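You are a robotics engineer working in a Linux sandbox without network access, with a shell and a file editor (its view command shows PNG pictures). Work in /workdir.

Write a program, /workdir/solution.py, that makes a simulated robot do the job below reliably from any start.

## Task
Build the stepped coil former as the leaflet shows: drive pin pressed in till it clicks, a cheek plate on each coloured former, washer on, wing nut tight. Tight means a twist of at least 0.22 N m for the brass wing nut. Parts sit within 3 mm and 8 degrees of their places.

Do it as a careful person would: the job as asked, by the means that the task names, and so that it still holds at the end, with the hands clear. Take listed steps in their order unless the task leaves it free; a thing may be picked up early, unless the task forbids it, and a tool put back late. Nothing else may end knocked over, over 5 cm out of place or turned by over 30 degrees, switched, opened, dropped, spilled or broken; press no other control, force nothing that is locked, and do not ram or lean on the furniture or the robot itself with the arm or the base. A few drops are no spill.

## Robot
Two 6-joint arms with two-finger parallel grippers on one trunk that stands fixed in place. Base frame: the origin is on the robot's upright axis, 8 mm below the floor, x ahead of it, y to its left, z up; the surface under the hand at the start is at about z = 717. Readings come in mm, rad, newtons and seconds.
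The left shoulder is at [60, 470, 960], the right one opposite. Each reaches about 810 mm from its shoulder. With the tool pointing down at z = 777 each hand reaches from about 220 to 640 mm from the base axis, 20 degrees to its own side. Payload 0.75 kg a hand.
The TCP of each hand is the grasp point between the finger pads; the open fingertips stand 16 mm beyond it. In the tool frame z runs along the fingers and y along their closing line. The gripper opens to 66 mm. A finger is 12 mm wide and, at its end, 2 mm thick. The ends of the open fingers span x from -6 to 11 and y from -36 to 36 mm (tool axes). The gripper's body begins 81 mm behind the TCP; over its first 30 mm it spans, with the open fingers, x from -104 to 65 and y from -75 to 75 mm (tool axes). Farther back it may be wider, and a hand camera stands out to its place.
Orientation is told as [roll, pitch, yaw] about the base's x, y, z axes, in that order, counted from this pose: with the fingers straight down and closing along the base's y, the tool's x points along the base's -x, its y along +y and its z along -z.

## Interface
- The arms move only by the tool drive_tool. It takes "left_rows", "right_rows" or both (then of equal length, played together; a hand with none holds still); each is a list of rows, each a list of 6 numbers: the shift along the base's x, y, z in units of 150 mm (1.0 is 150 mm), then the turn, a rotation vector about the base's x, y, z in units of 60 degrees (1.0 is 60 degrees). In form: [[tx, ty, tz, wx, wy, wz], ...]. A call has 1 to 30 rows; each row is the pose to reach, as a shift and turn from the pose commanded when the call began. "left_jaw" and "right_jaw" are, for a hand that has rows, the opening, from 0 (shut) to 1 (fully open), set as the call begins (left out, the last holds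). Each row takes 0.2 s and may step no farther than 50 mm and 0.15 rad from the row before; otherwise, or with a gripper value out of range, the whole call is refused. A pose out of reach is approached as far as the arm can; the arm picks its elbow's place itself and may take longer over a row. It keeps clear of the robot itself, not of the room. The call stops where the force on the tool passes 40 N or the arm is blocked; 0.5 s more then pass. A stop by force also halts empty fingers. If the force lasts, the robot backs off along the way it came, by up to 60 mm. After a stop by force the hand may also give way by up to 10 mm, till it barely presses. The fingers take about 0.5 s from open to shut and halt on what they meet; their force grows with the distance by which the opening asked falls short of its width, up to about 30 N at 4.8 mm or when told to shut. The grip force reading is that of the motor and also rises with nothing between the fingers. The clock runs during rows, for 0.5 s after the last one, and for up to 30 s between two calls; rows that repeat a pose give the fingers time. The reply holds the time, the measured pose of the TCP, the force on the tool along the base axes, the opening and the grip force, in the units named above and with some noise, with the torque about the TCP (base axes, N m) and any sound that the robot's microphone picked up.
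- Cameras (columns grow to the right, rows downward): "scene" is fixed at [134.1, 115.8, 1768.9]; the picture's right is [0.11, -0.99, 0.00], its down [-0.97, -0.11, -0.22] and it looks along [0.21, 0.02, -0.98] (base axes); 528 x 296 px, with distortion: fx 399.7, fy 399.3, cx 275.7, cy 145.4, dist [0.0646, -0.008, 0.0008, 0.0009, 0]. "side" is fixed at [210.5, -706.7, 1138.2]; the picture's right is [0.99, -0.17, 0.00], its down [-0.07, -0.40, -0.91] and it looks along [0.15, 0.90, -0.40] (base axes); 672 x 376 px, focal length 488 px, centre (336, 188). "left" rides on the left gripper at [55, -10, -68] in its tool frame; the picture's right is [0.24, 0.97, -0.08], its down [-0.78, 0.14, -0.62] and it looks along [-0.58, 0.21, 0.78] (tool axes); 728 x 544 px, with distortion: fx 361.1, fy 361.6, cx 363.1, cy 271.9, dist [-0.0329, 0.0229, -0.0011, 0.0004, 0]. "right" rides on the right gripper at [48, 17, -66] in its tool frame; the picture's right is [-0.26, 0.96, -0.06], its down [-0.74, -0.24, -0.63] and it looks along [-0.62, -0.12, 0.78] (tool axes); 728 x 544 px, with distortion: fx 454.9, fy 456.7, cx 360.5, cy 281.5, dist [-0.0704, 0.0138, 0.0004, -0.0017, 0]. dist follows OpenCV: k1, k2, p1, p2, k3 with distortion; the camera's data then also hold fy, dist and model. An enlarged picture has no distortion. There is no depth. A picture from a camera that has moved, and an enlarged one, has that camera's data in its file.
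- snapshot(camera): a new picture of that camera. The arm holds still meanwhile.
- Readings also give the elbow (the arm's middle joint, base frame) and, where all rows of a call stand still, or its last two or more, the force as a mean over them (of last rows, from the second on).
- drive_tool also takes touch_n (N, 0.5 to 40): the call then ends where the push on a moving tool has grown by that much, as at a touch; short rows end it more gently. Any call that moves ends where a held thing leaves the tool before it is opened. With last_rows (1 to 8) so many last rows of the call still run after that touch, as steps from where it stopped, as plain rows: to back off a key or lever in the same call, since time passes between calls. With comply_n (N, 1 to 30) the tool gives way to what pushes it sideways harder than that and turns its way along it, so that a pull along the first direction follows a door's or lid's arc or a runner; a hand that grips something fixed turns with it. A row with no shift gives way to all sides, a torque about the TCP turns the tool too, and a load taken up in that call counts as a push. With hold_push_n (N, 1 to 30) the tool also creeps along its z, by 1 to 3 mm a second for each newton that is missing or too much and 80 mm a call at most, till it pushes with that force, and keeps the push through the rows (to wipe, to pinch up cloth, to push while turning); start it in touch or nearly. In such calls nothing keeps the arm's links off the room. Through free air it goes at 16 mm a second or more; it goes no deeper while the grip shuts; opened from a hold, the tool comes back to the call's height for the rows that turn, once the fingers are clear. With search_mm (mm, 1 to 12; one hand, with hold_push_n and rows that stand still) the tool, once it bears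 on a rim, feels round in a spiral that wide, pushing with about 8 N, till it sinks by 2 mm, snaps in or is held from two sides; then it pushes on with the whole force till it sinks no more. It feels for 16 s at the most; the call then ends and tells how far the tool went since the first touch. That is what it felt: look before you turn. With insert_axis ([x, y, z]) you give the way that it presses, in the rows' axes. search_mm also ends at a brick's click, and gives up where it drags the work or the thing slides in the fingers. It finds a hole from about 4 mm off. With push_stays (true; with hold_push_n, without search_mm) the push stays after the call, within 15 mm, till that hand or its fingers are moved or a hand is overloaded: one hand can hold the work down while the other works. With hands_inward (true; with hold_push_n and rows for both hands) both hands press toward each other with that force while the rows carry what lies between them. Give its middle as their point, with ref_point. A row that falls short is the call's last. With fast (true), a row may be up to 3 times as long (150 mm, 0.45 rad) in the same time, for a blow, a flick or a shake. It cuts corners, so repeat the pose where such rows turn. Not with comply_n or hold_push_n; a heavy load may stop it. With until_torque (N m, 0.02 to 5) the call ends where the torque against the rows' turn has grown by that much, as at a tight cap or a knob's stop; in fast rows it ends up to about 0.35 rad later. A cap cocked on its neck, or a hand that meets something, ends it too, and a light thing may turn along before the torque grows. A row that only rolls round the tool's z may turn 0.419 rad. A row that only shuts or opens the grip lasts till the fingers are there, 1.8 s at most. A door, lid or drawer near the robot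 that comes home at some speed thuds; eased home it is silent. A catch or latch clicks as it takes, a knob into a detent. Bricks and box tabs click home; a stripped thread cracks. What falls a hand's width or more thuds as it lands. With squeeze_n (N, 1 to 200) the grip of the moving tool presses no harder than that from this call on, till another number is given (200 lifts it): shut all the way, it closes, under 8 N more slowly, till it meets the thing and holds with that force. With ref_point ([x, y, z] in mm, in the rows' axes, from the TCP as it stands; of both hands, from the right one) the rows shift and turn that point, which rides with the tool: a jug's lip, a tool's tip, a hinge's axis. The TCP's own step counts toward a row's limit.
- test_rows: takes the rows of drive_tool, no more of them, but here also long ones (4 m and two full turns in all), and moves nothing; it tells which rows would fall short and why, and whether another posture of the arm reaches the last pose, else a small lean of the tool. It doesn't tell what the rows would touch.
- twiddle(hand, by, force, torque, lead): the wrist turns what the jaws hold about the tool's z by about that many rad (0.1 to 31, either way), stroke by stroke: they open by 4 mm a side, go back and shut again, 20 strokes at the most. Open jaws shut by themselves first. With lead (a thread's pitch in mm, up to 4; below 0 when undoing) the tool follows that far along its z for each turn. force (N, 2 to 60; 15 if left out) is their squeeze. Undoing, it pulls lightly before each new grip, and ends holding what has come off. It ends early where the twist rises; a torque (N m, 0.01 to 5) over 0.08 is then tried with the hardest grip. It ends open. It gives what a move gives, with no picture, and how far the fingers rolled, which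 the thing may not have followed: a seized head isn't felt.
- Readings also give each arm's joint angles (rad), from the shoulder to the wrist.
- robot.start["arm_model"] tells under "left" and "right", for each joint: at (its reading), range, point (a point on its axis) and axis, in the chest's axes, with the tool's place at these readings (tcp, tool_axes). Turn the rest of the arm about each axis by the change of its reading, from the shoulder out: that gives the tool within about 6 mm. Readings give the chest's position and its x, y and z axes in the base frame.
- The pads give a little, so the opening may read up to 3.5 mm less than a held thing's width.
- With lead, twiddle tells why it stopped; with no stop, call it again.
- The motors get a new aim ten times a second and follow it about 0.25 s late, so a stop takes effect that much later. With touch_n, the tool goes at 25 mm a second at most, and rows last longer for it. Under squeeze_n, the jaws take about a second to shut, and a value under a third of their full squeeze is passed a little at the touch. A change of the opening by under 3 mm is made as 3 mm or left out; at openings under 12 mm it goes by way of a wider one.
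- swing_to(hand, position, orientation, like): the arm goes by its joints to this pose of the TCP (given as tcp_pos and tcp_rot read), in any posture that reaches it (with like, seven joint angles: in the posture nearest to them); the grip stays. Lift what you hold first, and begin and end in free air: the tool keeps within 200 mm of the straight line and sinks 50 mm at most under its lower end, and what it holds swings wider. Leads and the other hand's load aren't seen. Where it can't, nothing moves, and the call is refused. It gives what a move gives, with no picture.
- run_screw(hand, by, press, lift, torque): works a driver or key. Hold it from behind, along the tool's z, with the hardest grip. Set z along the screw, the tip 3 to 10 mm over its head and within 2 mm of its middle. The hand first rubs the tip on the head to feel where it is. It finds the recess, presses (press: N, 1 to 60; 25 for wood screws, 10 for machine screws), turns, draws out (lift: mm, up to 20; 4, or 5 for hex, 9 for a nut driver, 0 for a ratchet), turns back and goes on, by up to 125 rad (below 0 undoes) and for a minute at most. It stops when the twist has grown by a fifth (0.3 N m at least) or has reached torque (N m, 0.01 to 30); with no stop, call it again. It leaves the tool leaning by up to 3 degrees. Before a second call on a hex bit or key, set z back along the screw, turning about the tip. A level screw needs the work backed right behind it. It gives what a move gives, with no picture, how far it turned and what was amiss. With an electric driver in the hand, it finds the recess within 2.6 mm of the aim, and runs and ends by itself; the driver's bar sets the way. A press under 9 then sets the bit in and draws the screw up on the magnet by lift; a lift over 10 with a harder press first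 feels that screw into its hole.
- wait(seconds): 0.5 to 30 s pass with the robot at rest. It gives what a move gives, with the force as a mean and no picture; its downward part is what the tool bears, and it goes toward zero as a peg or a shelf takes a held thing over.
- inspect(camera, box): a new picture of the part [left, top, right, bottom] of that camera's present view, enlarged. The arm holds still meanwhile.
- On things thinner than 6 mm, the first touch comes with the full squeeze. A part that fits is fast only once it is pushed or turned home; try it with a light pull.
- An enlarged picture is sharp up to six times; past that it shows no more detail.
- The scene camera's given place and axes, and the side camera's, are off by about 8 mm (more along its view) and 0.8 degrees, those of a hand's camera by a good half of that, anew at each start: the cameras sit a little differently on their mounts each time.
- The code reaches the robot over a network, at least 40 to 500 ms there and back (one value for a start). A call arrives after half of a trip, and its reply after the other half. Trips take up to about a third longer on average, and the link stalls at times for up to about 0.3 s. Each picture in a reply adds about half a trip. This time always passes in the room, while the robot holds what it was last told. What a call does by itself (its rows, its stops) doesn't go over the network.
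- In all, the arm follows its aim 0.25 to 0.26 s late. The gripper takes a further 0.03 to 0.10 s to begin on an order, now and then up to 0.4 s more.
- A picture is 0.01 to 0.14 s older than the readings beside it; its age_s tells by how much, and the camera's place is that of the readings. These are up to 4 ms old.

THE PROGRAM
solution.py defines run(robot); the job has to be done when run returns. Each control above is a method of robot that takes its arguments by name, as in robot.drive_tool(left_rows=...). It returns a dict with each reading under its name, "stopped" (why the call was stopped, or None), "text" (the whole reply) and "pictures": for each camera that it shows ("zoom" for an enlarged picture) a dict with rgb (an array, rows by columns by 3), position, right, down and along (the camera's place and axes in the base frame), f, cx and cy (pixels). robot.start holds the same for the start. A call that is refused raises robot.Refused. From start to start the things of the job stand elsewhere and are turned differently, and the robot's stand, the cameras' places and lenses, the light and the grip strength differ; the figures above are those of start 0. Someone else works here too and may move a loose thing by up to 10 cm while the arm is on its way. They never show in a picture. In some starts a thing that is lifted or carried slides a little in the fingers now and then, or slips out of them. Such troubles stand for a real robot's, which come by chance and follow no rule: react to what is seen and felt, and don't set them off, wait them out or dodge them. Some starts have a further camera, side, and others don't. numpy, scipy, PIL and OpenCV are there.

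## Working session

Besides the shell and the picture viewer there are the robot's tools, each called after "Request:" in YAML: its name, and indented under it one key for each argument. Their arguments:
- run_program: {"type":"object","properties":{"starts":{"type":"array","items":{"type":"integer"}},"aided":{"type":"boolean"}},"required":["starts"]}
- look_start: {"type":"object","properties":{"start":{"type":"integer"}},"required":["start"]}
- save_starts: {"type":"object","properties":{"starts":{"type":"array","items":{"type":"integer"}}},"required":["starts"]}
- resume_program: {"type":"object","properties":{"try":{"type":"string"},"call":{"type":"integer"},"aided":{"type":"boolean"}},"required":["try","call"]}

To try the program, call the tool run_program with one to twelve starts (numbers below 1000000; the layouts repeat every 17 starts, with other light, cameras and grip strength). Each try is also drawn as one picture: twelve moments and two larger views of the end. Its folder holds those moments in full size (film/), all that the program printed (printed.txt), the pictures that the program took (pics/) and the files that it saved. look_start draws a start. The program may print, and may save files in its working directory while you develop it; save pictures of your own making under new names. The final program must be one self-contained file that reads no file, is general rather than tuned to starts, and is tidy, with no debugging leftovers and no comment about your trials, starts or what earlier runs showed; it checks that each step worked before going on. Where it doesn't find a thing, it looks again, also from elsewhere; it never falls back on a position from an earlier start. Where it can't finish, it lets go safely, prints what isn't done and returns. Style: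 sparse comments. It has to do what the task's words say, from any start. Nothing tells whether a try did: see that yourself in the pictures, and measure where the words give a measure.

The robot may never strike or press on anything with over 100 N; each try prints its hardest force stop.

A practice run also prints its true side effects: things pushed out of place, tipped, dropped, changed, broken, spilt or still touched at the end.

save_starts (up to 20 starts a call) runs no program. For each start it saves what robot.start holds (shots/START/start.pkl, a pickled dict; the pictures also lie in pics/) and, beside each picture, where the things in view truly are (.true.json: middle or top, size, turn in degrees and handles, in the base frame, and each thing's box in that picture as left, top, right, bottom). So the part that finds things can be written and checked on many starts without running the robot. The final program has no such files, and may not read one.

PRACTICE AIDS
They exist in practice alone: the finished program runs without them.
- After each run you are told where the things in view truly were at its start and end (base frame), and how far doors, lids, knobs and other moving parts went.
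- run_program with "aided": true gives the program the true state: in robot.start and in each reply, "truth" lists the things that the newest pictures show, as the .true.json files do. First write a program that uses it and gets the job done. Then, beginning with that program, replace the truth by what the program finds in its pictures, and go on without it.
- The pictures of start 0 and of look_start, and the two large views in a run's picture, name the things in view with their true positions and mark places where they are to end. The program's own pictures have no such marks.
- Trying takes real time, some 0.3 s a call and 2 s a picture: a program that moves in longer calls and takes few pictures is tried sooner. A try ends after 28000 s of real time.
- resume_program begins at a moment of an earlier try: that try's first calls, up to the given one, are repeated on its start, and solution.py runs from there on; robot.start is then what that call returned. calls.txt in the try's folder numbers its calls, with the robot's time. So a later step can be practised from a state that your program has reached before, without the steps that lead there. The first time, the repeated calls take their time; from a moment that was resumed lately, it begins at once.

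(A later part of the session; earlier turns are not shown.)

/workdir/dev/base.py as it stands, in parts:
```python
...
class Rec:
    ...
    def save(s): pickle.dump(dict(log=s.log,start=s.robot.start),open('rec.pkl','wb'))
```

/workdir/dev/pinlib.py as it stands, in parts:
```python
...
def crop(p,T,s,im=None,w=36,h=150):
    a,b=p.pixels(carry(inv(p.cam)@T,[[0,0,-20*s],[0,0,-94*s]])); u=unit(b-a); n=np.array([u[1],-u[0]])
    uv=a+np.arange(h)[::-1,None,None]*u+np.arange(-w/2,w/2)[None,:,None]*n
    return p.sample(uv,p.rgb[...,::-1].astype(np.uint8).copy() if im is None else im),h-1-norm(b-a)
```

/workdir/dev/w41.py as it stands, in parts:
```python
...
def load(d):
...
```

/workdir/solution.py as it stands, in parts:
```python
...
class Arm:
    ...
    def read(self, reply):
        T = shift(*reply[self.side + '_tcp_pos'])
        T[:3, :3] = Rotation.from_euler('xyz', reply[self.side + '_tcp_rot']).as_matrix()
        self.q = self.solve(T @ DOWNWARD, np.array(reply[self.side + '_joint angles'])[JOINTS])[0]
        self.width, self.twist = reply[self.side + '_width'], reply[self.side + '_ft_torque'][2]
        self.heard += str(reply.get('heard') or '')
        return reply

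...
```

```bash
cd /workdir && sed -n 1400,1910p solution.py
```

```text
            choices.append((cost + 9 * (not self.stack and norm(way[:, :2], axis=1).min() < 15), T))
        return min(choices, key=lambda choice: choice[0])[1]


# ---------------------------------------------------------------- the job

STEPS = ('pin', *(kind for former in FORMERS for kind in (former, 'cheek')), 'washer', 'nut')
TIGHT = 0.4


class Course:
    """The upright line along which a held thing goes home; heights count from where it enters."""

    def __init__(self, job, arm):
        kind, self.arm, self.mandrel = arm.load.kind, arm, job.mandrel
        cost, spin = job.best_spin(arm, kind, inv(arm.held))
        if cost > 8:
            raise Trouble(f'the {NAMES[kind]} cannot be set in place as it is held')
        entry = (SIZES[kind][3] + (kind != 'pin') * POST_TOP) * job.scale
        home = job.seat(kind)[2, 3] - entry
        self.entry = shift(z=-home) @ job.seat(kind) @ spin
        self.foot, self.aside = -SIZES[kind][3] * job.scale * UP, np.zeros(3)
        overhang = self.foot[2] - carry(inv(arm.held), finger_corners(arm.width, 1, 0))[:, 2].min()
        self.end = home + (kind != 'cheek') * max(overhang, 0)

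    def hand(self, height, x=0.0, y=0.0, yaw=0.0):
        return self.mandrel.pose @ self.entry @ shift(*self.aside + [x, y, height]) @ turn(z=yaw) @ inv(self.arm.held)

    def where(self):
        return carry(inv(self.mandrel.pose @ self.entry) @ self.arm.pose() @ self.arm.held, self.foot) - self.foot

    def height(self):
        return self.where()[2]

    def entered(self, least):
        depth = -self.height()
        return depth > least and norm(self.where()[:2]) < min(depth, 4)

    def touch_off(self, y):
        """Finds how far the load reaches out of the fingers, by setting it on the flat beside the entry."""
        self.arm.move(self.hand(10, y=y), 8)
        self.arm.move(self.hand(3, y=y), 5)
        for _ in range(5):
            self.arm.move(self.hand(-4, y=y), 2, pressing=True)
            height = self.height()
            self.arm.held = self.arm.held @ shift(z=-height)
            if height > -1.5:
                return
        raise Trouble(f'the {NAMES[self.arm.load.kind]} does not reach the mandrel')

    def offer(self, attempt, gap, push):
        """Lines the load up and sets it on; later attempts aim a little to each side in turn."""
        self.aside = (attempt > 2) * np.array([np.cos(2.5 * attempt), np.sin(2.5 * attempt), 0])
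        self.arm.settle(self.hand(gap), 0.6, 5, carry(self.arm.held, self.foot))
        self.arm.move(self.hand(-push), 2, pressing=True)

    def press(self, force, then=()):
        self.arm.press(self.hand(self.height()), force, then)

    def stir(self, radius, sway=0.0):
        """Rubs the load round in small circles under a light push."""
        circles = [(radius * np.cos(0.9 * k), radius * np.sin(0.9 * k), sway * np.sin(k * PI / 10)) for k in range(20)]
        self.press(4, [self.hand(self.height(), *aside) for aside in circles + [()]])


class Job(Handler):
    @property
    def main(self):
        """The arm on the cheek plates' side, which has to reach the mandrel with ease."""
        return min(self.arms, key=lambda arm: arm.distance(self.boards[1].pose))

    def build(self):
        for thing in self.things:
            if not thing.known and thing.kind in NAMES:
                with suppress(Missing):
                    self.find(thing)
        for kind in STEPS[len(self.stack):]:
            thing = min(self.every(kind), key=lambda t: (not t.known, apart(t.pose, self.mandrel.pose)))
            self.persist(thing)
            self.things.remove(thing)
            self.stack += (kind,)

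    def persist(self, thing, tries=10):
        for attempt in range(tries):
            try:
                if attempt:
                    self.recover(thing, regrip=attempt % 2 == 0)
                for sought in (self.mandrel, thing):
                    if not sought.known:
                        self.find(sought)
                if attempt or not self.stack:
                    self.draw_near()
                return self.install(thing)
            except Trouble as trouble:
                if attempt == tries - 1 or isinstance(trouble, Missing):
                    raise

    def holder(self):
        return next((arm for arm in self.arms if arm.load), None)

    def rise(self, arm):
        rise = self.cruise(arm) - arm.pose()[2, 3]
        if not arm.load and rise > 8:
            arm.jaws(arm.width + 14)
        while rise > 8 and arm.joints(shift(z=rise) @ arm.pose()) is None:
            rise -= 10
        if rise > 8:
            arm.move(shift(z=rise) @ arm.pose(), 8)

    def recover(self, thing, regrip):
        """Backs away and finds out anew where things are."""
        for arm in self.arms:
            self.rise(arm)
        arm, self.mandrel.known = self.holder(), False
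        thing.known = bool(arm)
        self.find(self.mandrel)
        if arm and thing.form != 'pin' and (regrip or thing.form == 'lying pin'):
            self.put_down(arm, self.main)

    def install(self, thing):
        if not self.holder() and not self.started(thing):
            self.fetch(thing)
        if self.holder():
            self.set_in_place(self.holder())
        if thing.kind == 'pin':
            self.press_pin(self.nearest())
            self.straighten_pin(self.nearest())
        elif thing.kind == 'nut':
            self.turn_nut(self.nearest(), thing)

    def nearest(self):
        return min(self.arms, key=lambda arm: arm.distance(self.mandrel.pose))

    def started(self, thing):
        """Whether a plate lies in its place, or the pin or nut has begun to go into its own."""
        T = inv(self.mandrel.pose @ self.seat(thing.kind)) @ thing.pose
        aside, above = {'pin': (9, 11), 'nut': (2.5, 12)}.get(thing.kind, (2.8, 2))
        return norm(T[:2, 3]) < aside and -3 < T[2, 3] < above and lean(T) < 0.15

    def better_place(self):
        """The shift that brings the mandrel to where the arms can work on it, if it stands too far."""
        mandrel, second = self.mandrel, self.other(self.main)
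        beyond = [np.inf if second.load else self.main.distance(pin.pose) - COMFORT for pin in self.every('pin')]
        need = max([60] + beyond)

        def excess(T):
            return max(self.main.distance(T) - COMFORT, 0) + 0.8 * np.clip(second.distance(T) - COMFORT, 0, need)

        def room(T):
            return outside(carry(inv(T), clutter), *np.array(SIZES['mandrel'][:3]) * self.scale).min()

        if excess(mandrel.pose) < 15 or len(self.stack) > 5:
            return None
        clutter, moves = self.clutter(mandrel), [(excess(mandrel.pose) - 15, None)]
        least = min(room(mandrel.pose) - 2, 6)
        for angle in np.arange(48) * PI / 24:
            for distance in range(10, 280, 10):
                move = shift(distance * np.cos(angle), distance * np.sin(angle))
                T = move @ mandrel.pose
                if room(T) < least or T[0, 3] < 290 or not self.over_table(T, 65):
                    break
                moves.append((excess(T) + distance / 12 + max(15 - room(T), 0) / 2, move))
        return min(moves, key=lambda item: item[0])[1]

    def draw_near(self):
        """Slides the mandrel by its post to a better place."""
        def cost(plan):
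            across_pin = bool(self.stack) * abs(plan.spin[1, 0])
            return plan.cost + plan.arm.strain(move @ mandrel.pose @ plan.spin @ plan.grip) + 3 * across_pin

        mandrel = self.mandrel
        for _ in range(3):
            move = self.better_place()
            plans = [] if move is None else self.plans(mandrel, lambda _, grip: self.near_post(mandrel.pose @ grip, 20))
            plan = self.choose(mandrel, [plan._replace(cost=cost(plan)) for plan in plans])
            if plan is None:
                return
            riders = {pin: inv(mandrel.pose) @ pin.pose for pin in self.every('pin') if self.started(pin)}
            self.drag(plan, at(move))
            for pin, T in riders.items():
                pin.pose = mandrel.pose @ T

    def drag(self, plan, way):
        """Pulls the mandrel along, leading it by as much as the soft arm trails."""
        arm, mandrel = plan.arm, self.mandrel
        self.grasp(mandrel, plan)
        start, lag = arm.pose(), np.zeros(3)
        for part in [*np.linspace(0, 1, int(norm(way) / 15) + 2)[1:], 1, 1]:
            aim = shift(*part * way + lag) @ start
            reply = arm.move(aim, 5, pressing=True)
            if reply['stopped'] or arm.width < 3 or apart(arm.pose(), shift(*way) @ start) < 4:
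                break
            lag = (at(aim) - at(arm.pose())) * [1, 1, 0]
            lag = unit(lag) * min(norm(lag), 45)
        arm.press(arm.pose(), 0)
        mandrel.pose, mandrel.known = shift(*gap6(arm.pose(), start)[:2]) @ mandrel.pose, False
        self.rise(arm)
        self.find(mandrel)

    def stand_up(self, nut):
        """Takes a lying nut by its wing tips, tilts it, and drags its rim on the table till it stands."""
        def tilts(plan):
            """The hand's tilt that would set the nut upright, and as much of it as the table allows."""
            x, _, z = (inv(nut.grip_frame() @ plan.spin @ plan.grip) @ nut.pose @ ON_SIDE)[:3, 2]
            return np.arctan2(x, -z), np.clip(np.arctan2(x, -z), -0.55, 0.72)

        plans = [plan._replace(cost=plan.cost - 3 * lean(plan.grip) + 5 * min(np.ptp(tilts(plan)), 1.5))
                 for plan in self.plans(nut, lambda *_: 0)]
        plan = self.choose(nut, plans) or self.choose(nut, plans, 0)
        if plan is None:
            raise Trouble('the wing nut cannot be reached')
        arm, tilt = plan.arm, tilts(plan)[1]
        self.take(nut, plan)
        nut.form, arm.held = 'nut', inv(self.grip('wings', tilt))
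        self.put_down(arm, arm, -36 * np.sign(tilt))
        self.find(nut)
        if nut.form != 'nut':
            raise Trouble('the wing nut lies on its side')

    def pick_up(self, pin):
        """Takes a lying pin by one end; where it lies badly, it is first laid in a better place."""
        def onward(arm, grip):
            return self.best_spin(arm, 'pin', inv(upright) @ grip)[0]

        def take(plans):
            plan = self.choose(pin, plans) or self.choose(pin, plans, 0)
            if plan is None:
                raise Trouble('the drive pin cannot be reached')
            self.take(pin, plan)
            return plan.arm

        upright = shift(-47 * self.scale) @ turn(y=-PI / 2)
        taker = min(self.arms, key=lambda arm: onward(arm, self.grip(pin.form, *BY_END)) + arm.distance(pin.pose) / 100)
        if lean(pin.pose) > 0.1 or not self.handy(taker, pin, pin.pose):
            self.put_down(take(self.plans(pin, lambda *_: 0, ways=product(TILTS, (0, 15, -15)))), taker)
            self.find(pin)
        if pin.form != 'lying pin':
            raise Trouble('the drive pin does not lie where it was put')
        arm = take(self.plans(pin, onward, ways=[BY_END]))
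        pin.form, arm.held = 'pin', between_pads(arm.held @ upright)

    def fetch(self, thing, margin=10):
        """Takes a thing; where that is easier, it is first moved to a handier place."""
        def onward(arm, grip):
            cost = self.best_spin(arm, thing.kind, grip)[0]
            return cost if cost < 6.5 else np.inf

        def detour(arm, _):
            return rest + (4 if arm is nearest else 1.5)

        if thing.form == 'lying pin':
            return self.pick_up(thing)
        if thing.form == 'lying nut':
            self.stand_up(thing)
        nearest, plan = self.nearest(), self.choose(thing, self.plans(thing, onward), margin)
        if thing.kind != 'pin' and (plan is None or plan.cost > 2.2):
            rest = min(onward(nearest, self.grip(thing.kind, tilt)) + 4 * abs(tilt) for tilt in TILTS)
            plans = self.plans(thing, detour)
            if plan is None and thing.kind == 'nut':
                plans += self.plans(thing, detour, 'wings')
            passing = self.choose(thing, [p for p in plans if plan is None or p.cost < plan.cost], margin)
            if passing:
                self.take(thing, passing)
                self.put_down(passing.arm, nearest)
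                plan = self.choose(thing, self.plans(thing, onward), margin)
        if plan:
            self.take(thing, plan)
        elif margin:
            self.fetch(thing, 0)
        else:
            raise Trouble(f'the {NAMES[thing.kind]} cannot be reached')

    def witness(self, arm):
        """The other hand's picture of the pin's hole, across this hand's view and placed by the mandrel in it."""
        def bearing(T):
            return unit(at(inv(mandrel @ self.seat('pin')) @ T) * [1, 1, 0])

        other, mandrel = self.other(arm), self.mandrel.pose
        views = [self.viewpoint(other, at(mandrel), roll, 440, tilts=[-0.5]) for roll in np.linspace(-1.6, 1.6, 17)]
        views = [T for T in views if T is not None and bearing(T)[0] > -0.9
                 and min(apart(T, arm.pose() @ shift(z=z)) for z in (0, -100)) > 230]
        if not views:
            return []
        own = bearing(arm.pose() @ arm.mount)
        view = min(views, key=lambda T: (bearing(T) @ own) ** 2 + apart(T, other.pose()) / 2000)
        if norm(at(other.pose()) - at(view)) > 30:
            other.travel(view, self.cruise(other), opening=OPEN)
        pic = other.look(carry(mandrel, [10, 0, 35]))
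        for hand in self.arms:
            hand.cover_fingers(pic)
        f = fit([pic], self.shape('mandrel'), mandrel, (5, 5, 5, 0.005, 0.005, 0.01), 5)
        pic.cam = mandrel @ inv(f.pose) @ pic.cam
        return [pic] if f.quality > 0.55 else []

    def approach(self, arm, height):
        """Brings the load over the mandrel and looks at both."""
        pic = self.check_load(arm)
        course = Course(self, arm)
        self.go(arm, self.outlook(arm, course.hand(height), pic))
        self.refresh(self.mandrel, [self.check_load(arm)])
        return course

    def start_pin(self, arm):
        """Gets the pin's tip into its hole; it is measured beside the hole, where it shows best."""
        def measure():
            arm.move(course.hand(18, y=beside), 8)
            self.check_load(arm, self.witness(arm))

        course = self.approach(arm, 60)
        beside = -np.copysign(10, inv(course.entry)[1, 3])
        arm.move(course.hand(30, y=beside), 15)
        for attempt in range(9):
            measure()
            course.touch_off(beside)
            measure()
            arm.move(course.hand(8), 5)
            course.offer(attempt, 3, 4)
            if not course.entered(5):
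                course.stir(1.6)
            for force in (5, 7, 9):
                if force == 5 or course.height() < -1.2:
                    course.press(force)
            if course.entered(5):
                course.press(0)
                self.check_load(arm, self.witness(arm), sunk=-course.height())
                if course.entered(4.5) and norm(course.where()[:2]) < 2:
                    return course
            arm.move(shift(z=8 - course.height()) @ arm.pose(), 5)
        raise Trouble('the drive pin does not go into its hole')

    def start_on_post(self, arm):
        kind, course = arm.load.kind, self.approach(arm, 15)
        push, least = (4.5, 1.2) if kind == 'nut' else (8, 4)
        for attempt in range(9):
            arm.move(course.hand(8), 5 if attempt else 15)
            self.check_load(arm)
            course.offer(attempt, 2.5, push)
            if kind == 'nut':
                self.check_load(arm)
            elif not course.entered(least):
                course.stir(1.6)
            if course.entered(least):
                return course
        raise Trouble(f'the {NAMES[kind]} does not go onto the post')

    def set_in_place(self, arm):
        thing = arm.load
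        course = self.start_pin(arm) if thing.kind == 'pin' else self.start_on_post(arm)
        course.aside = np.zeros(3)
        if thing.kind not in ('pin', 'nut'):
            self.lower(arm, course)
        for force in {'pin': (0,), 'nut': (2, 0)}.get(thing.kind, (4, 0)):
            course.press(force)
        self.let_go(arm, 28 - course.height())
        if thing.kind not in ('pin', 'nut'):
            thing.pose = facing_like(self.mandrel.pose @ self.seat(thing.kind), thing.pose)
            self.refresh(thing, [self.look(arm)], 0.42)
            if not self.started(thing):
                raise Trouble(f'the {NAMES[thing.kind]} does not lie in its place')

    def lower(self, arm, course):
        """Slides a plate down the post; where it catches, stirs it or lifts it and aims anew."""
        goal, catches = course.height(), 0
        while course.height() > course.end + 3:
            goal = max(min(goal, course.height()) - 14, course.end - 2)
            arm.move(course.hand(goal), 3, pressing=True)
            if course.height() < max(goal + 4.5, course.end + 3):
                continue
            goal, catches = course.height(), catches + 1
            if catches > 5:
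                raise Trouble(f'the {NAMES[arm.load.kind]} is stuck on the post')
            if catches % 2:
                course.stir(1.2, 0.03 + 0.02 * catches)
            else:
                arm.move(course.hand(goal + 7), 3, pressing=True)
                self.check_load(arm)
                arm.settle(course.hand(goal + 3), 0.5, 3, carry(arm.held, course.foot))

    def over_pin(self, arm):
        """A function that gives the upright hand's pose with its fingertips at a point by the pin."""
        def hand(point, spin):
            return self.mandrel.pose @ shift(*point) @ spin @ DOWNWARD @ shift(-2.5, 0, -TIP)

        seat = at(self.seat('pin'))
        best = min(self.spins('cheek'), key=lambda spin: self.strain(arm, hand(seat, spin), 50) + spin[0, 0] / 4)
        return lambda point: hand(point, best)

    def pin_top(self, arm):
        """Where the top of the pin is in the mandrel's frame, as seen from two sides or more."""
        over, pics = self.mandrel.pose @ shift(PIN_X * self.scale, 0, 130), []
        views = sorted((over @ turn(z=yaw) @ shift(8) @ DOWNWARD for yaw in (0.9, 2.35, -2.35, -0.9)), key=arm.strain)
        self.make_way(arm, over)
        for pair in (views[:2], [T for T in views[2:] if arm.strain(T) < np.inf]):
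            for T in pair:
                arm.travel(T, T[2, 3], opening=OPEN)
                pics.append(self.look(arm))
            self.refresh(self.mandrel, pics)
            f = self.pin_in_hole(pics)
            if f.quality > 0.78:
                break
        if f.quality < 0.6:
            raise Trouble('the drive pin does not stand in its hole')
        return at(inv(self.mandrel.pose) @ f.pose)

    def press_pin(self, arm):
        """Presses on the pin with the shut fingertips, harder and harder until it clicks."""
        if self.clicked():
            return
        top, seat = self.pin_top(arm), at(self.seat('pin'))
        hand = self.over_pin(arm)
        arm.move(hand(top + 25 * UP), opening=0, squeeze_n=200)
        arm.settle(hand(top + 2 * UP))
        arm.press(hand(top), 3)
        for force in (4, 6, 10, 14, 18, 22, 26, 30, 34):
            proud = (arm.pose() - hand(seat))[2, 3]
            if self.clicked() or proud < -4 or arm.press(hand(seat + proud * UP), force)['stopped']:
                break
        arm.press(arm.pose(), 0)
        arm.move(hand(seat + 30 * UP), 8)
        if not self.clicked():
            raise Trouble('the drive pin has not clicked')

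    def straighten_pin(self, arm):
        seat, hand = at(self.seat('pin')), self.over_pin(arm)
        for attempt in range(6):
            top = self.pin_top(arm)
            if norm(top[:2] - seat[:2]) < 0.7 + 0.1 * attempt:
                return
            arm.move(hand(top + 25 * UP), opening=18)
            arm.settle(hand(top + 4 * UP), 1, 3)
            arm.move(hand(top - 8 * UP), 3)
            arm.jaws(0, squeeze_n=200)
            arm.settle(hand(seat - 8 * UP), 0.5, 5)
            arm.jaws(18)
            arm.move(shift(z=35) @ arm.pose(), 6)

    def see_nut(self, arm, nut):
        """Updates the pose of the nut on the post; returns its height over the washer."""
        pic, seat = self.look(arm), self.seat('nut')
        rest = copy(pic)
        rest.clear = pic.clear.copy()
        rest.cover(carry(inv(pic.cam) @ nut.pose, np.vstack([ring(16, z)[:, :3] for z in (5, -14)])))
        self.refresh(self.mandrel, [rest])
        guess = self.mandrel.pose @ shift(z=(inv(self.mandrel.pose) @ nut.pose)[2, 3])
        f = max((fit([pic], self.shape('nut'), guess @ turn(z=k * PI / 16), (0.3, 0.3, 1.5, 0.02, 0.02, 0.2), 2)
                 for k in range(16)), key=lambda f: f.quality)
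        nut.pose = f.pose
        if f.quality < 0.5 or not self.started(nut):
            raise Trouble('the wing nut does not sit on the post')
        return (inv(self.mandrel.pose @ seat) @ f.pose)[2, 3]

    def turn_nut(self, arm, nut):
        """Pushes the wings round with the half open fingers, stroke by stroke."""
        def hand(yaw, offset=0.0, rise=0.0):
            place = shift(*at(self.mandrel.pose)[:2], nut.pose[2, 3] - 5 + rise)
            return place @ turn(z=yaw) @ DOWNWARD @ shift(-offset, 0, -TIP)

        def yaw_at(wrist):
            return heading(arm.pose() @ DOWNWARD) + arm.wrist() - wrist

        def risen():
            """The twists felt so far, less the wrist's own friction."""
            return np.array(twists) - np.percentile(twists, 35)

        def tight():
            return len(twists) > 3 and (risen()[-1] > TIGHT or min(risen()[-3:]) > 0.7 * TIGHT)

        twists = []
        self.go(arm, min((hand(k * PI / 4, rise=22) for k in range(8)), key=arm.strain), opening=OPEN, squeeze_n=200)
        for _ in range(30):
            loose = self.see_nut(arm, nut) > 1.9
            start = (yaw_at(-2.7) - heading(nut.pose)) % PI - 2.7
            arm.settle(hand(yaw_at(arm.wrist()), rise=2), 2.5, 3)
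            arm.roll(start)
            arm.settle(hand(yaw_at(start), 0 if loose else PAD_X), 0.8, 4)
            arm.jaws(28 * self.scale)
            if loose:
                arm.roll(min(start + 4.3, 2.75), until_torque=0.3)
            while not loose and arm.wrist() < 2.5 and not tight():
                step = 0.12 if twists and max(risen()) > 0.11 else 0.25
                if arm.move(hand(yaw_at(arm.wrist() + step), PAD_X), pressing=True)['stopped']:
                    raise Trouble('the fingers caught on the wing nut')
                twists.append(arm.twist)
            arm.roll(arm.wrist() - 0.15)
            arm.jaws(OPEN)
            if tight():
                if self.see_nut(arm, nut) > 1.2:
                    raise Trouble('the wing nut binds above the washer')
                return
        raise Trouble('the wing nut does not get tight')

    def withdraw(self):
        """Sets down whatever is still held and takes both hands away."""
        for arm in sorted(self.arms, key=lambda arm: arm.pose()[2, 3]):
            with suppress(Trouble):
                self.rise(arm)
                if arm.load:
                    self.put_down(arm, arm)
            with suppress(Trouble):
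                self.park(arm)


def run(robot):
    job = Job(robot)
    try:
        job.survey()
        job.build()
    except Trouble as trouble:
        print(f'Stopped: {trouble}. Not done:', ', '.join(NAMES[kind] for kind in STEPS[len(job.stack):]))
    finally:
        job.withdraw()
```

```bash
cd /workdir && cmp solution.py final_063.py && echo same && python3 -c "import ast;ast.parse(open('solution.py').read());print('ok')" && python3 - <<'E'
import json,glob
for s in range(20):
    for cam in ('scene','left','right','side'):
        try: t=json.load(open(f'shots/{s}/pics/000_{cam}.true.json'))
        except Exception as e: continue
        things = t if isinstance(t,list) else t.get('things',t)
        if s==0 and cam=='scene': print(json.dumps(things)[:2500])
        break
E
ls v | grep -i -E 'leaf|sheet' ; ls dev
```

```text
same
ok
[{"name": "mandrel foot", "centre": [371.0, 133.0, 777.0], "size": [124.0, 95.0, 120.0], "yaw": 21.0, "tilt": 0, "foot_top_z": [717.0, 837.0], "box": [258, 116, 303, 168]}, {"name": "white former", "centre": [279.0, 23.0, 731.0], "size": [84.0, 44.0, 11.0], "yaw": -151.0, "tilt": 0, "foot_top_z": [725.0, 737.0], "box": [306, 164, 331, 197]}, {"name": "brown cheek plate", "centre": [357.0, 507.0, 737.0], "size": [95.0, 53.0, 4.0], "yaw": 4.0, "tilt": 0, "foot_top_z": [735.0, 739.0], "box": [126, 111, 150, 147]}, {"name": "blue former", "centre": [382.0, 17.0, 731.0], "size": [77.0, 39.0, 11.0], "yaw": -143.0, "tilt": 0, "foot_top_z": [725.0, 737.0], "box": [313, 128, 337, 156]}, {"name": "brown cheek plate", "centre": [364.0, 417.0, 737.0], "size": [95.0, 53.0, 4.0], "yaw": 4.0, "tilt": 0, "foot_top_z": [735.0, 739.0], "box": [161, 113, 184, 149]}, {"name": "green former", "centre": [308.0, -109.0, 731.0], "size": [71.0, 34.0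, 11.0], "yaw": -61.0, "tilt": 0, "foot_top_z": [725.0, 737.0], "box": [357, 166, 385, 185]}, {"name": "brown cheek plate", "centre": [371.0, 326.0, 737.0], "size": [95.0, 53.0, 4.0], "yaw": 4.0, "tilt": 0, "foot_top_z": [735.0, 739.0], "box": [196, 114, 218, 150]}, {"name": "yellow former", "centre": [305.0, -230.0, 723.0], "size": [64.0, 30.0, 11.0], "yaw": -146.0, "tilt": 0, "foot_top_z": [717.0, 729.0], "box": [407, 171, 428, 195]}, {"name": "brown cheek plate", "centre": [228.0, 499.0, 737.0], "size": [95.0, 53.0, 4.0], "yaw": 12.0, "tilt": 0, "foot_top_z": [735.0, 739.0], "box": [120, 159, 142, 197]}, {"name": "red former", "centre": [362.0, -98.0, 731.0], "size": [57.0, 25.0, 11.0], "yaw": 142.0, "tilt": 0, "foot_top_z": [725.0, 737.0], "box": [358, 145, 377, 164]}, {"name": "brown cheek plate", "centre": [241.0, 407.0, 737.0], "size": [95.0, 53.0, 4.0], "yaw": -176.0, "tilt": 0, "foot_top_z": [735.0, 739.0], "box": [156, 159, 180, 197]}, {"name": "wide washer", "centre": [248.0, 317.0, 736.0], "size": [29.0, 29.0, 3.0], "yaw": 92.0, "tilt": 0, "foot_top_z": [735.0, 738.0], "box": [197, 173, 209, 184]}, {"name": "drive pin", "centre": [305.0, -175.0, 770.0], "size": [6.0, 6.0, 90.0], "yaw": 123.0, "tilt": 0, "foot_top_z": [725.0, 815.0], "box": [397, 174, 408, 181]}, {"name": "brass wing nut", "centre": [249.0, -136.0, 736.0], "size": [48.0, 20.0, 21.0], "yaw": 75.0, "tilt": 0, "foot_top_z": [725.0, 746.0], "box": [372, 195, 390, 204]}, {"name": "former board", "centre": [337.0, -76.0, 732.0], "size": [258.0, 238.0, 29.0], "yaw":
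base.py
build.py
byc.py
cams.py
dry.py
e1.py
e10.py
e11.py
e12.py
e13.py
e14.py
e15.py
e16.py
e2.py
e20.py
e3.py
e4.py
e5.py
e6.py
e7.py
e8.py
e9.py
ed.py
full.py
head.py
kin0.py
lib.py
lint.py
mont.py
o.sh
peek.py
pinlib.py
pins.pkl
pins45.pkl
plot.py
q.py
sh.py
showrec.py
t1.py
t2.py
t3.py
t4.py
t5.py
t6.py
t7.py
t8.py
t9.py
u1.py
u10.py
u11.py
u2.py
u3.py
u4.py
u5.py
u6.py
u7.py
u8.py
u9.py
vis0.py
w1.py
w10.py
w11.py
w12.py
w13.py
w14.py
w15.py
w2.py
w3.py
w30.py
w31.py
w31b.py
w32.py
w33.py
w34.py
w35.py
w36.py
w37.py
w38.py
w4.py
w40.py
w41.py
w42.py
w43.py
w44.py
w5.py
w6.py
w7.py
w8.py
w9.py
x1.py
x2.py
x3.py
x4.py
x5.py
x6.py
x7.py
```

View /workdir/start0/pics/000_scene.png

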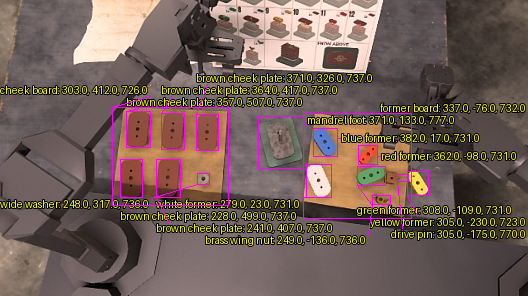

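```bash
cd /workdir && python3 - <<'E'
import json,glob
from PIL import Image, ImageDraw
names=set()
for s in range(20):
    t=json.load(open(f'shots/{s}/pics/000_scene.true.json'))
    names|={x['name'] for x in t}
    fs=sorted([(x['size'][0],x['name'].split()[0]) for x in t if x['name'].endswith('former')],reverse=True)
    print(s,fs)
print(names)
W=Image.new('RGB',(4*520,5*220),'white')
for s in range(20):
    im=Image.open(f'shots/{s}/pics/000_scene.png').convert('RGB')
    W.paste(im.crop((150,0,410,110)).resize((520,220),Image.LANCZOS),((s%4)*520,(s//4)*220))
    ImageDraw.Draw(W).text(((s%4)*520+4,(s//4)*220+4),str(s),fill='cyan')
W.save('v/leaflets_check.png')
E
```

```text
Traceback (most recent call last):
  File "<stdin>", line 6, in <module>
TypeError: string indices must be integers, not 'str'
```

View /workdir/v/leaflets_check.png

```text
The path /workdir/v/leaflets_check.png does not exist. Please provide a valid path.
```

```bash
cd /workdir && python3 - <<'E'
import json,glob
from PIL import Image, ImageDraw
names=set()
for s in range(20):
    t=json.load(open(f'shots/{s}/pics/000_scene.true.json'))['things']
    names|={x['name'] for x in t}
    fs=sorted([(max(x['size'][:2]),x['name'].split()[0]) for x in t if x['name'].endswith('former')],reverse=True)
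    print(s,fs)
print(names)
W=Image.new('RGB',(4*520,5*220),'white')
for s in range(20):
    im=Image.open(f'shots/{s}/pics/000_scene.png').convert('RGB')
    W.paste(im.crop((150,0,410,110)).resize((520,220),Image.LANCZOS),((s%4)*520,(s//4)*220))
    ImageDraw.Draw(W).text(((s%4)*520+4,(s//4)*220+4),str(s),fill='cyan')
W.save('v/leaflets_check.png')
E
```

```text
0 [(84.0, 'white'), (77.0, 'blue'), (71.0, 'green'), (64.0, 'yellow'), (57.0, 'red')]
1 [(82.0, 'white'), (75.0, 'blue'), (69.0, 'green'), (62.0, 'yellow'), (56.0, 'red')]
2 [(82.0, 'white'), (75.0, 'blue'), (69.0, 'green'), (62.0, 'yellow'), (56.0, 'red')]
3 [(84.0, 'white'), (77.0, 'blue'), (70.0, 'green'), (64.0, 'yellow'), (57.0, 'red')]
4 [(87.0, 'white'), (80.0, 'blue'), (73.0, 'green'), (66.0, 'yellow'), (59.0, 'red')]
5 [(87.0, 'white'), (80.0, 'blue'), (73.0, 'green'), (66.0, 'yellow'), (59.0, 'red')]
6 [(86.0, 'white'), (79.0, 'blue'), (72.0, 'green'), (66.0, 'yellow'), (59.0, 'red')]
7 [(86.0, 'white'), (80.0, 'blue'), (73.0, 'green'), (66.0, 'yellow'), (59.0, 'red')]
8 [(85.0, 'white'), (78.0, 'blue'), (72.0, 'green'), (65.0, 'yellow'), (58.0, 'red')]
9 [(86.0, 'white'), (79.0, 'blue'), (72.0, 'green'), (66.0, 'yellow'), (59.0, 'red')]
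10 [(84.0, 'white'), (78.0, 'blue'), (71.0, 'green'), (64.0, 'yellow'), (58.0, 'red')]
11 [(85.0, 'white'), (79.0, 'blue'), (72.0, 'green'), (65.0, 'yellow'), (58.0, 'red')]
12 [(83.0, 'white'), (76.0, 'blue'), (70.0, 'green'), (63.0, 'yellow'), (57.0, 'red')]
13 [(85.0, 'white'), (78.0, 'blue'), (71.0, 'green'), (65.0, 'yellow'), (58.0, 'red')]
14 [(81.0, 'white'), (75.0, 'blue'), (68.0, 'green'), (62.0, 'yellow'), (56.0, 'red')]
15 [(88.0, 'white'), (81.0, 'blue'), (74.0, 'green'), (67.0, 'yellow'), (60.0, 'red')]
16 [(87.0, 'white'), (80.0, 'blue'), (73.0, 'green'), (66.0, 'yellow'), (59.0, 'red')]
17 [(84.0, 'white'), (77.0, 'blue'), (71.0, 'green'), (64.0, 'yellow'), (57.0, 'red')]
18 [(82.0, 'white'), (75.0, 'blue'), (69.0, 'green'), (62.0, 'yellow'), (56.0, 'red')]
19 [(82.0, 'white'), (75.0, 'blue'), (69.0, 'green'), (62.0, 'yellow'), (56.0, 'red')]
{'former board', 'coil former leaflet', 'drive pin', 'white former', 'red former', 'cheek board', 'yellow former', 'green former', 'brown cheek plate', 'cotton thread', 'mandrel foot', 'brass wing nut', 'wide washer', 'blue former'}
```

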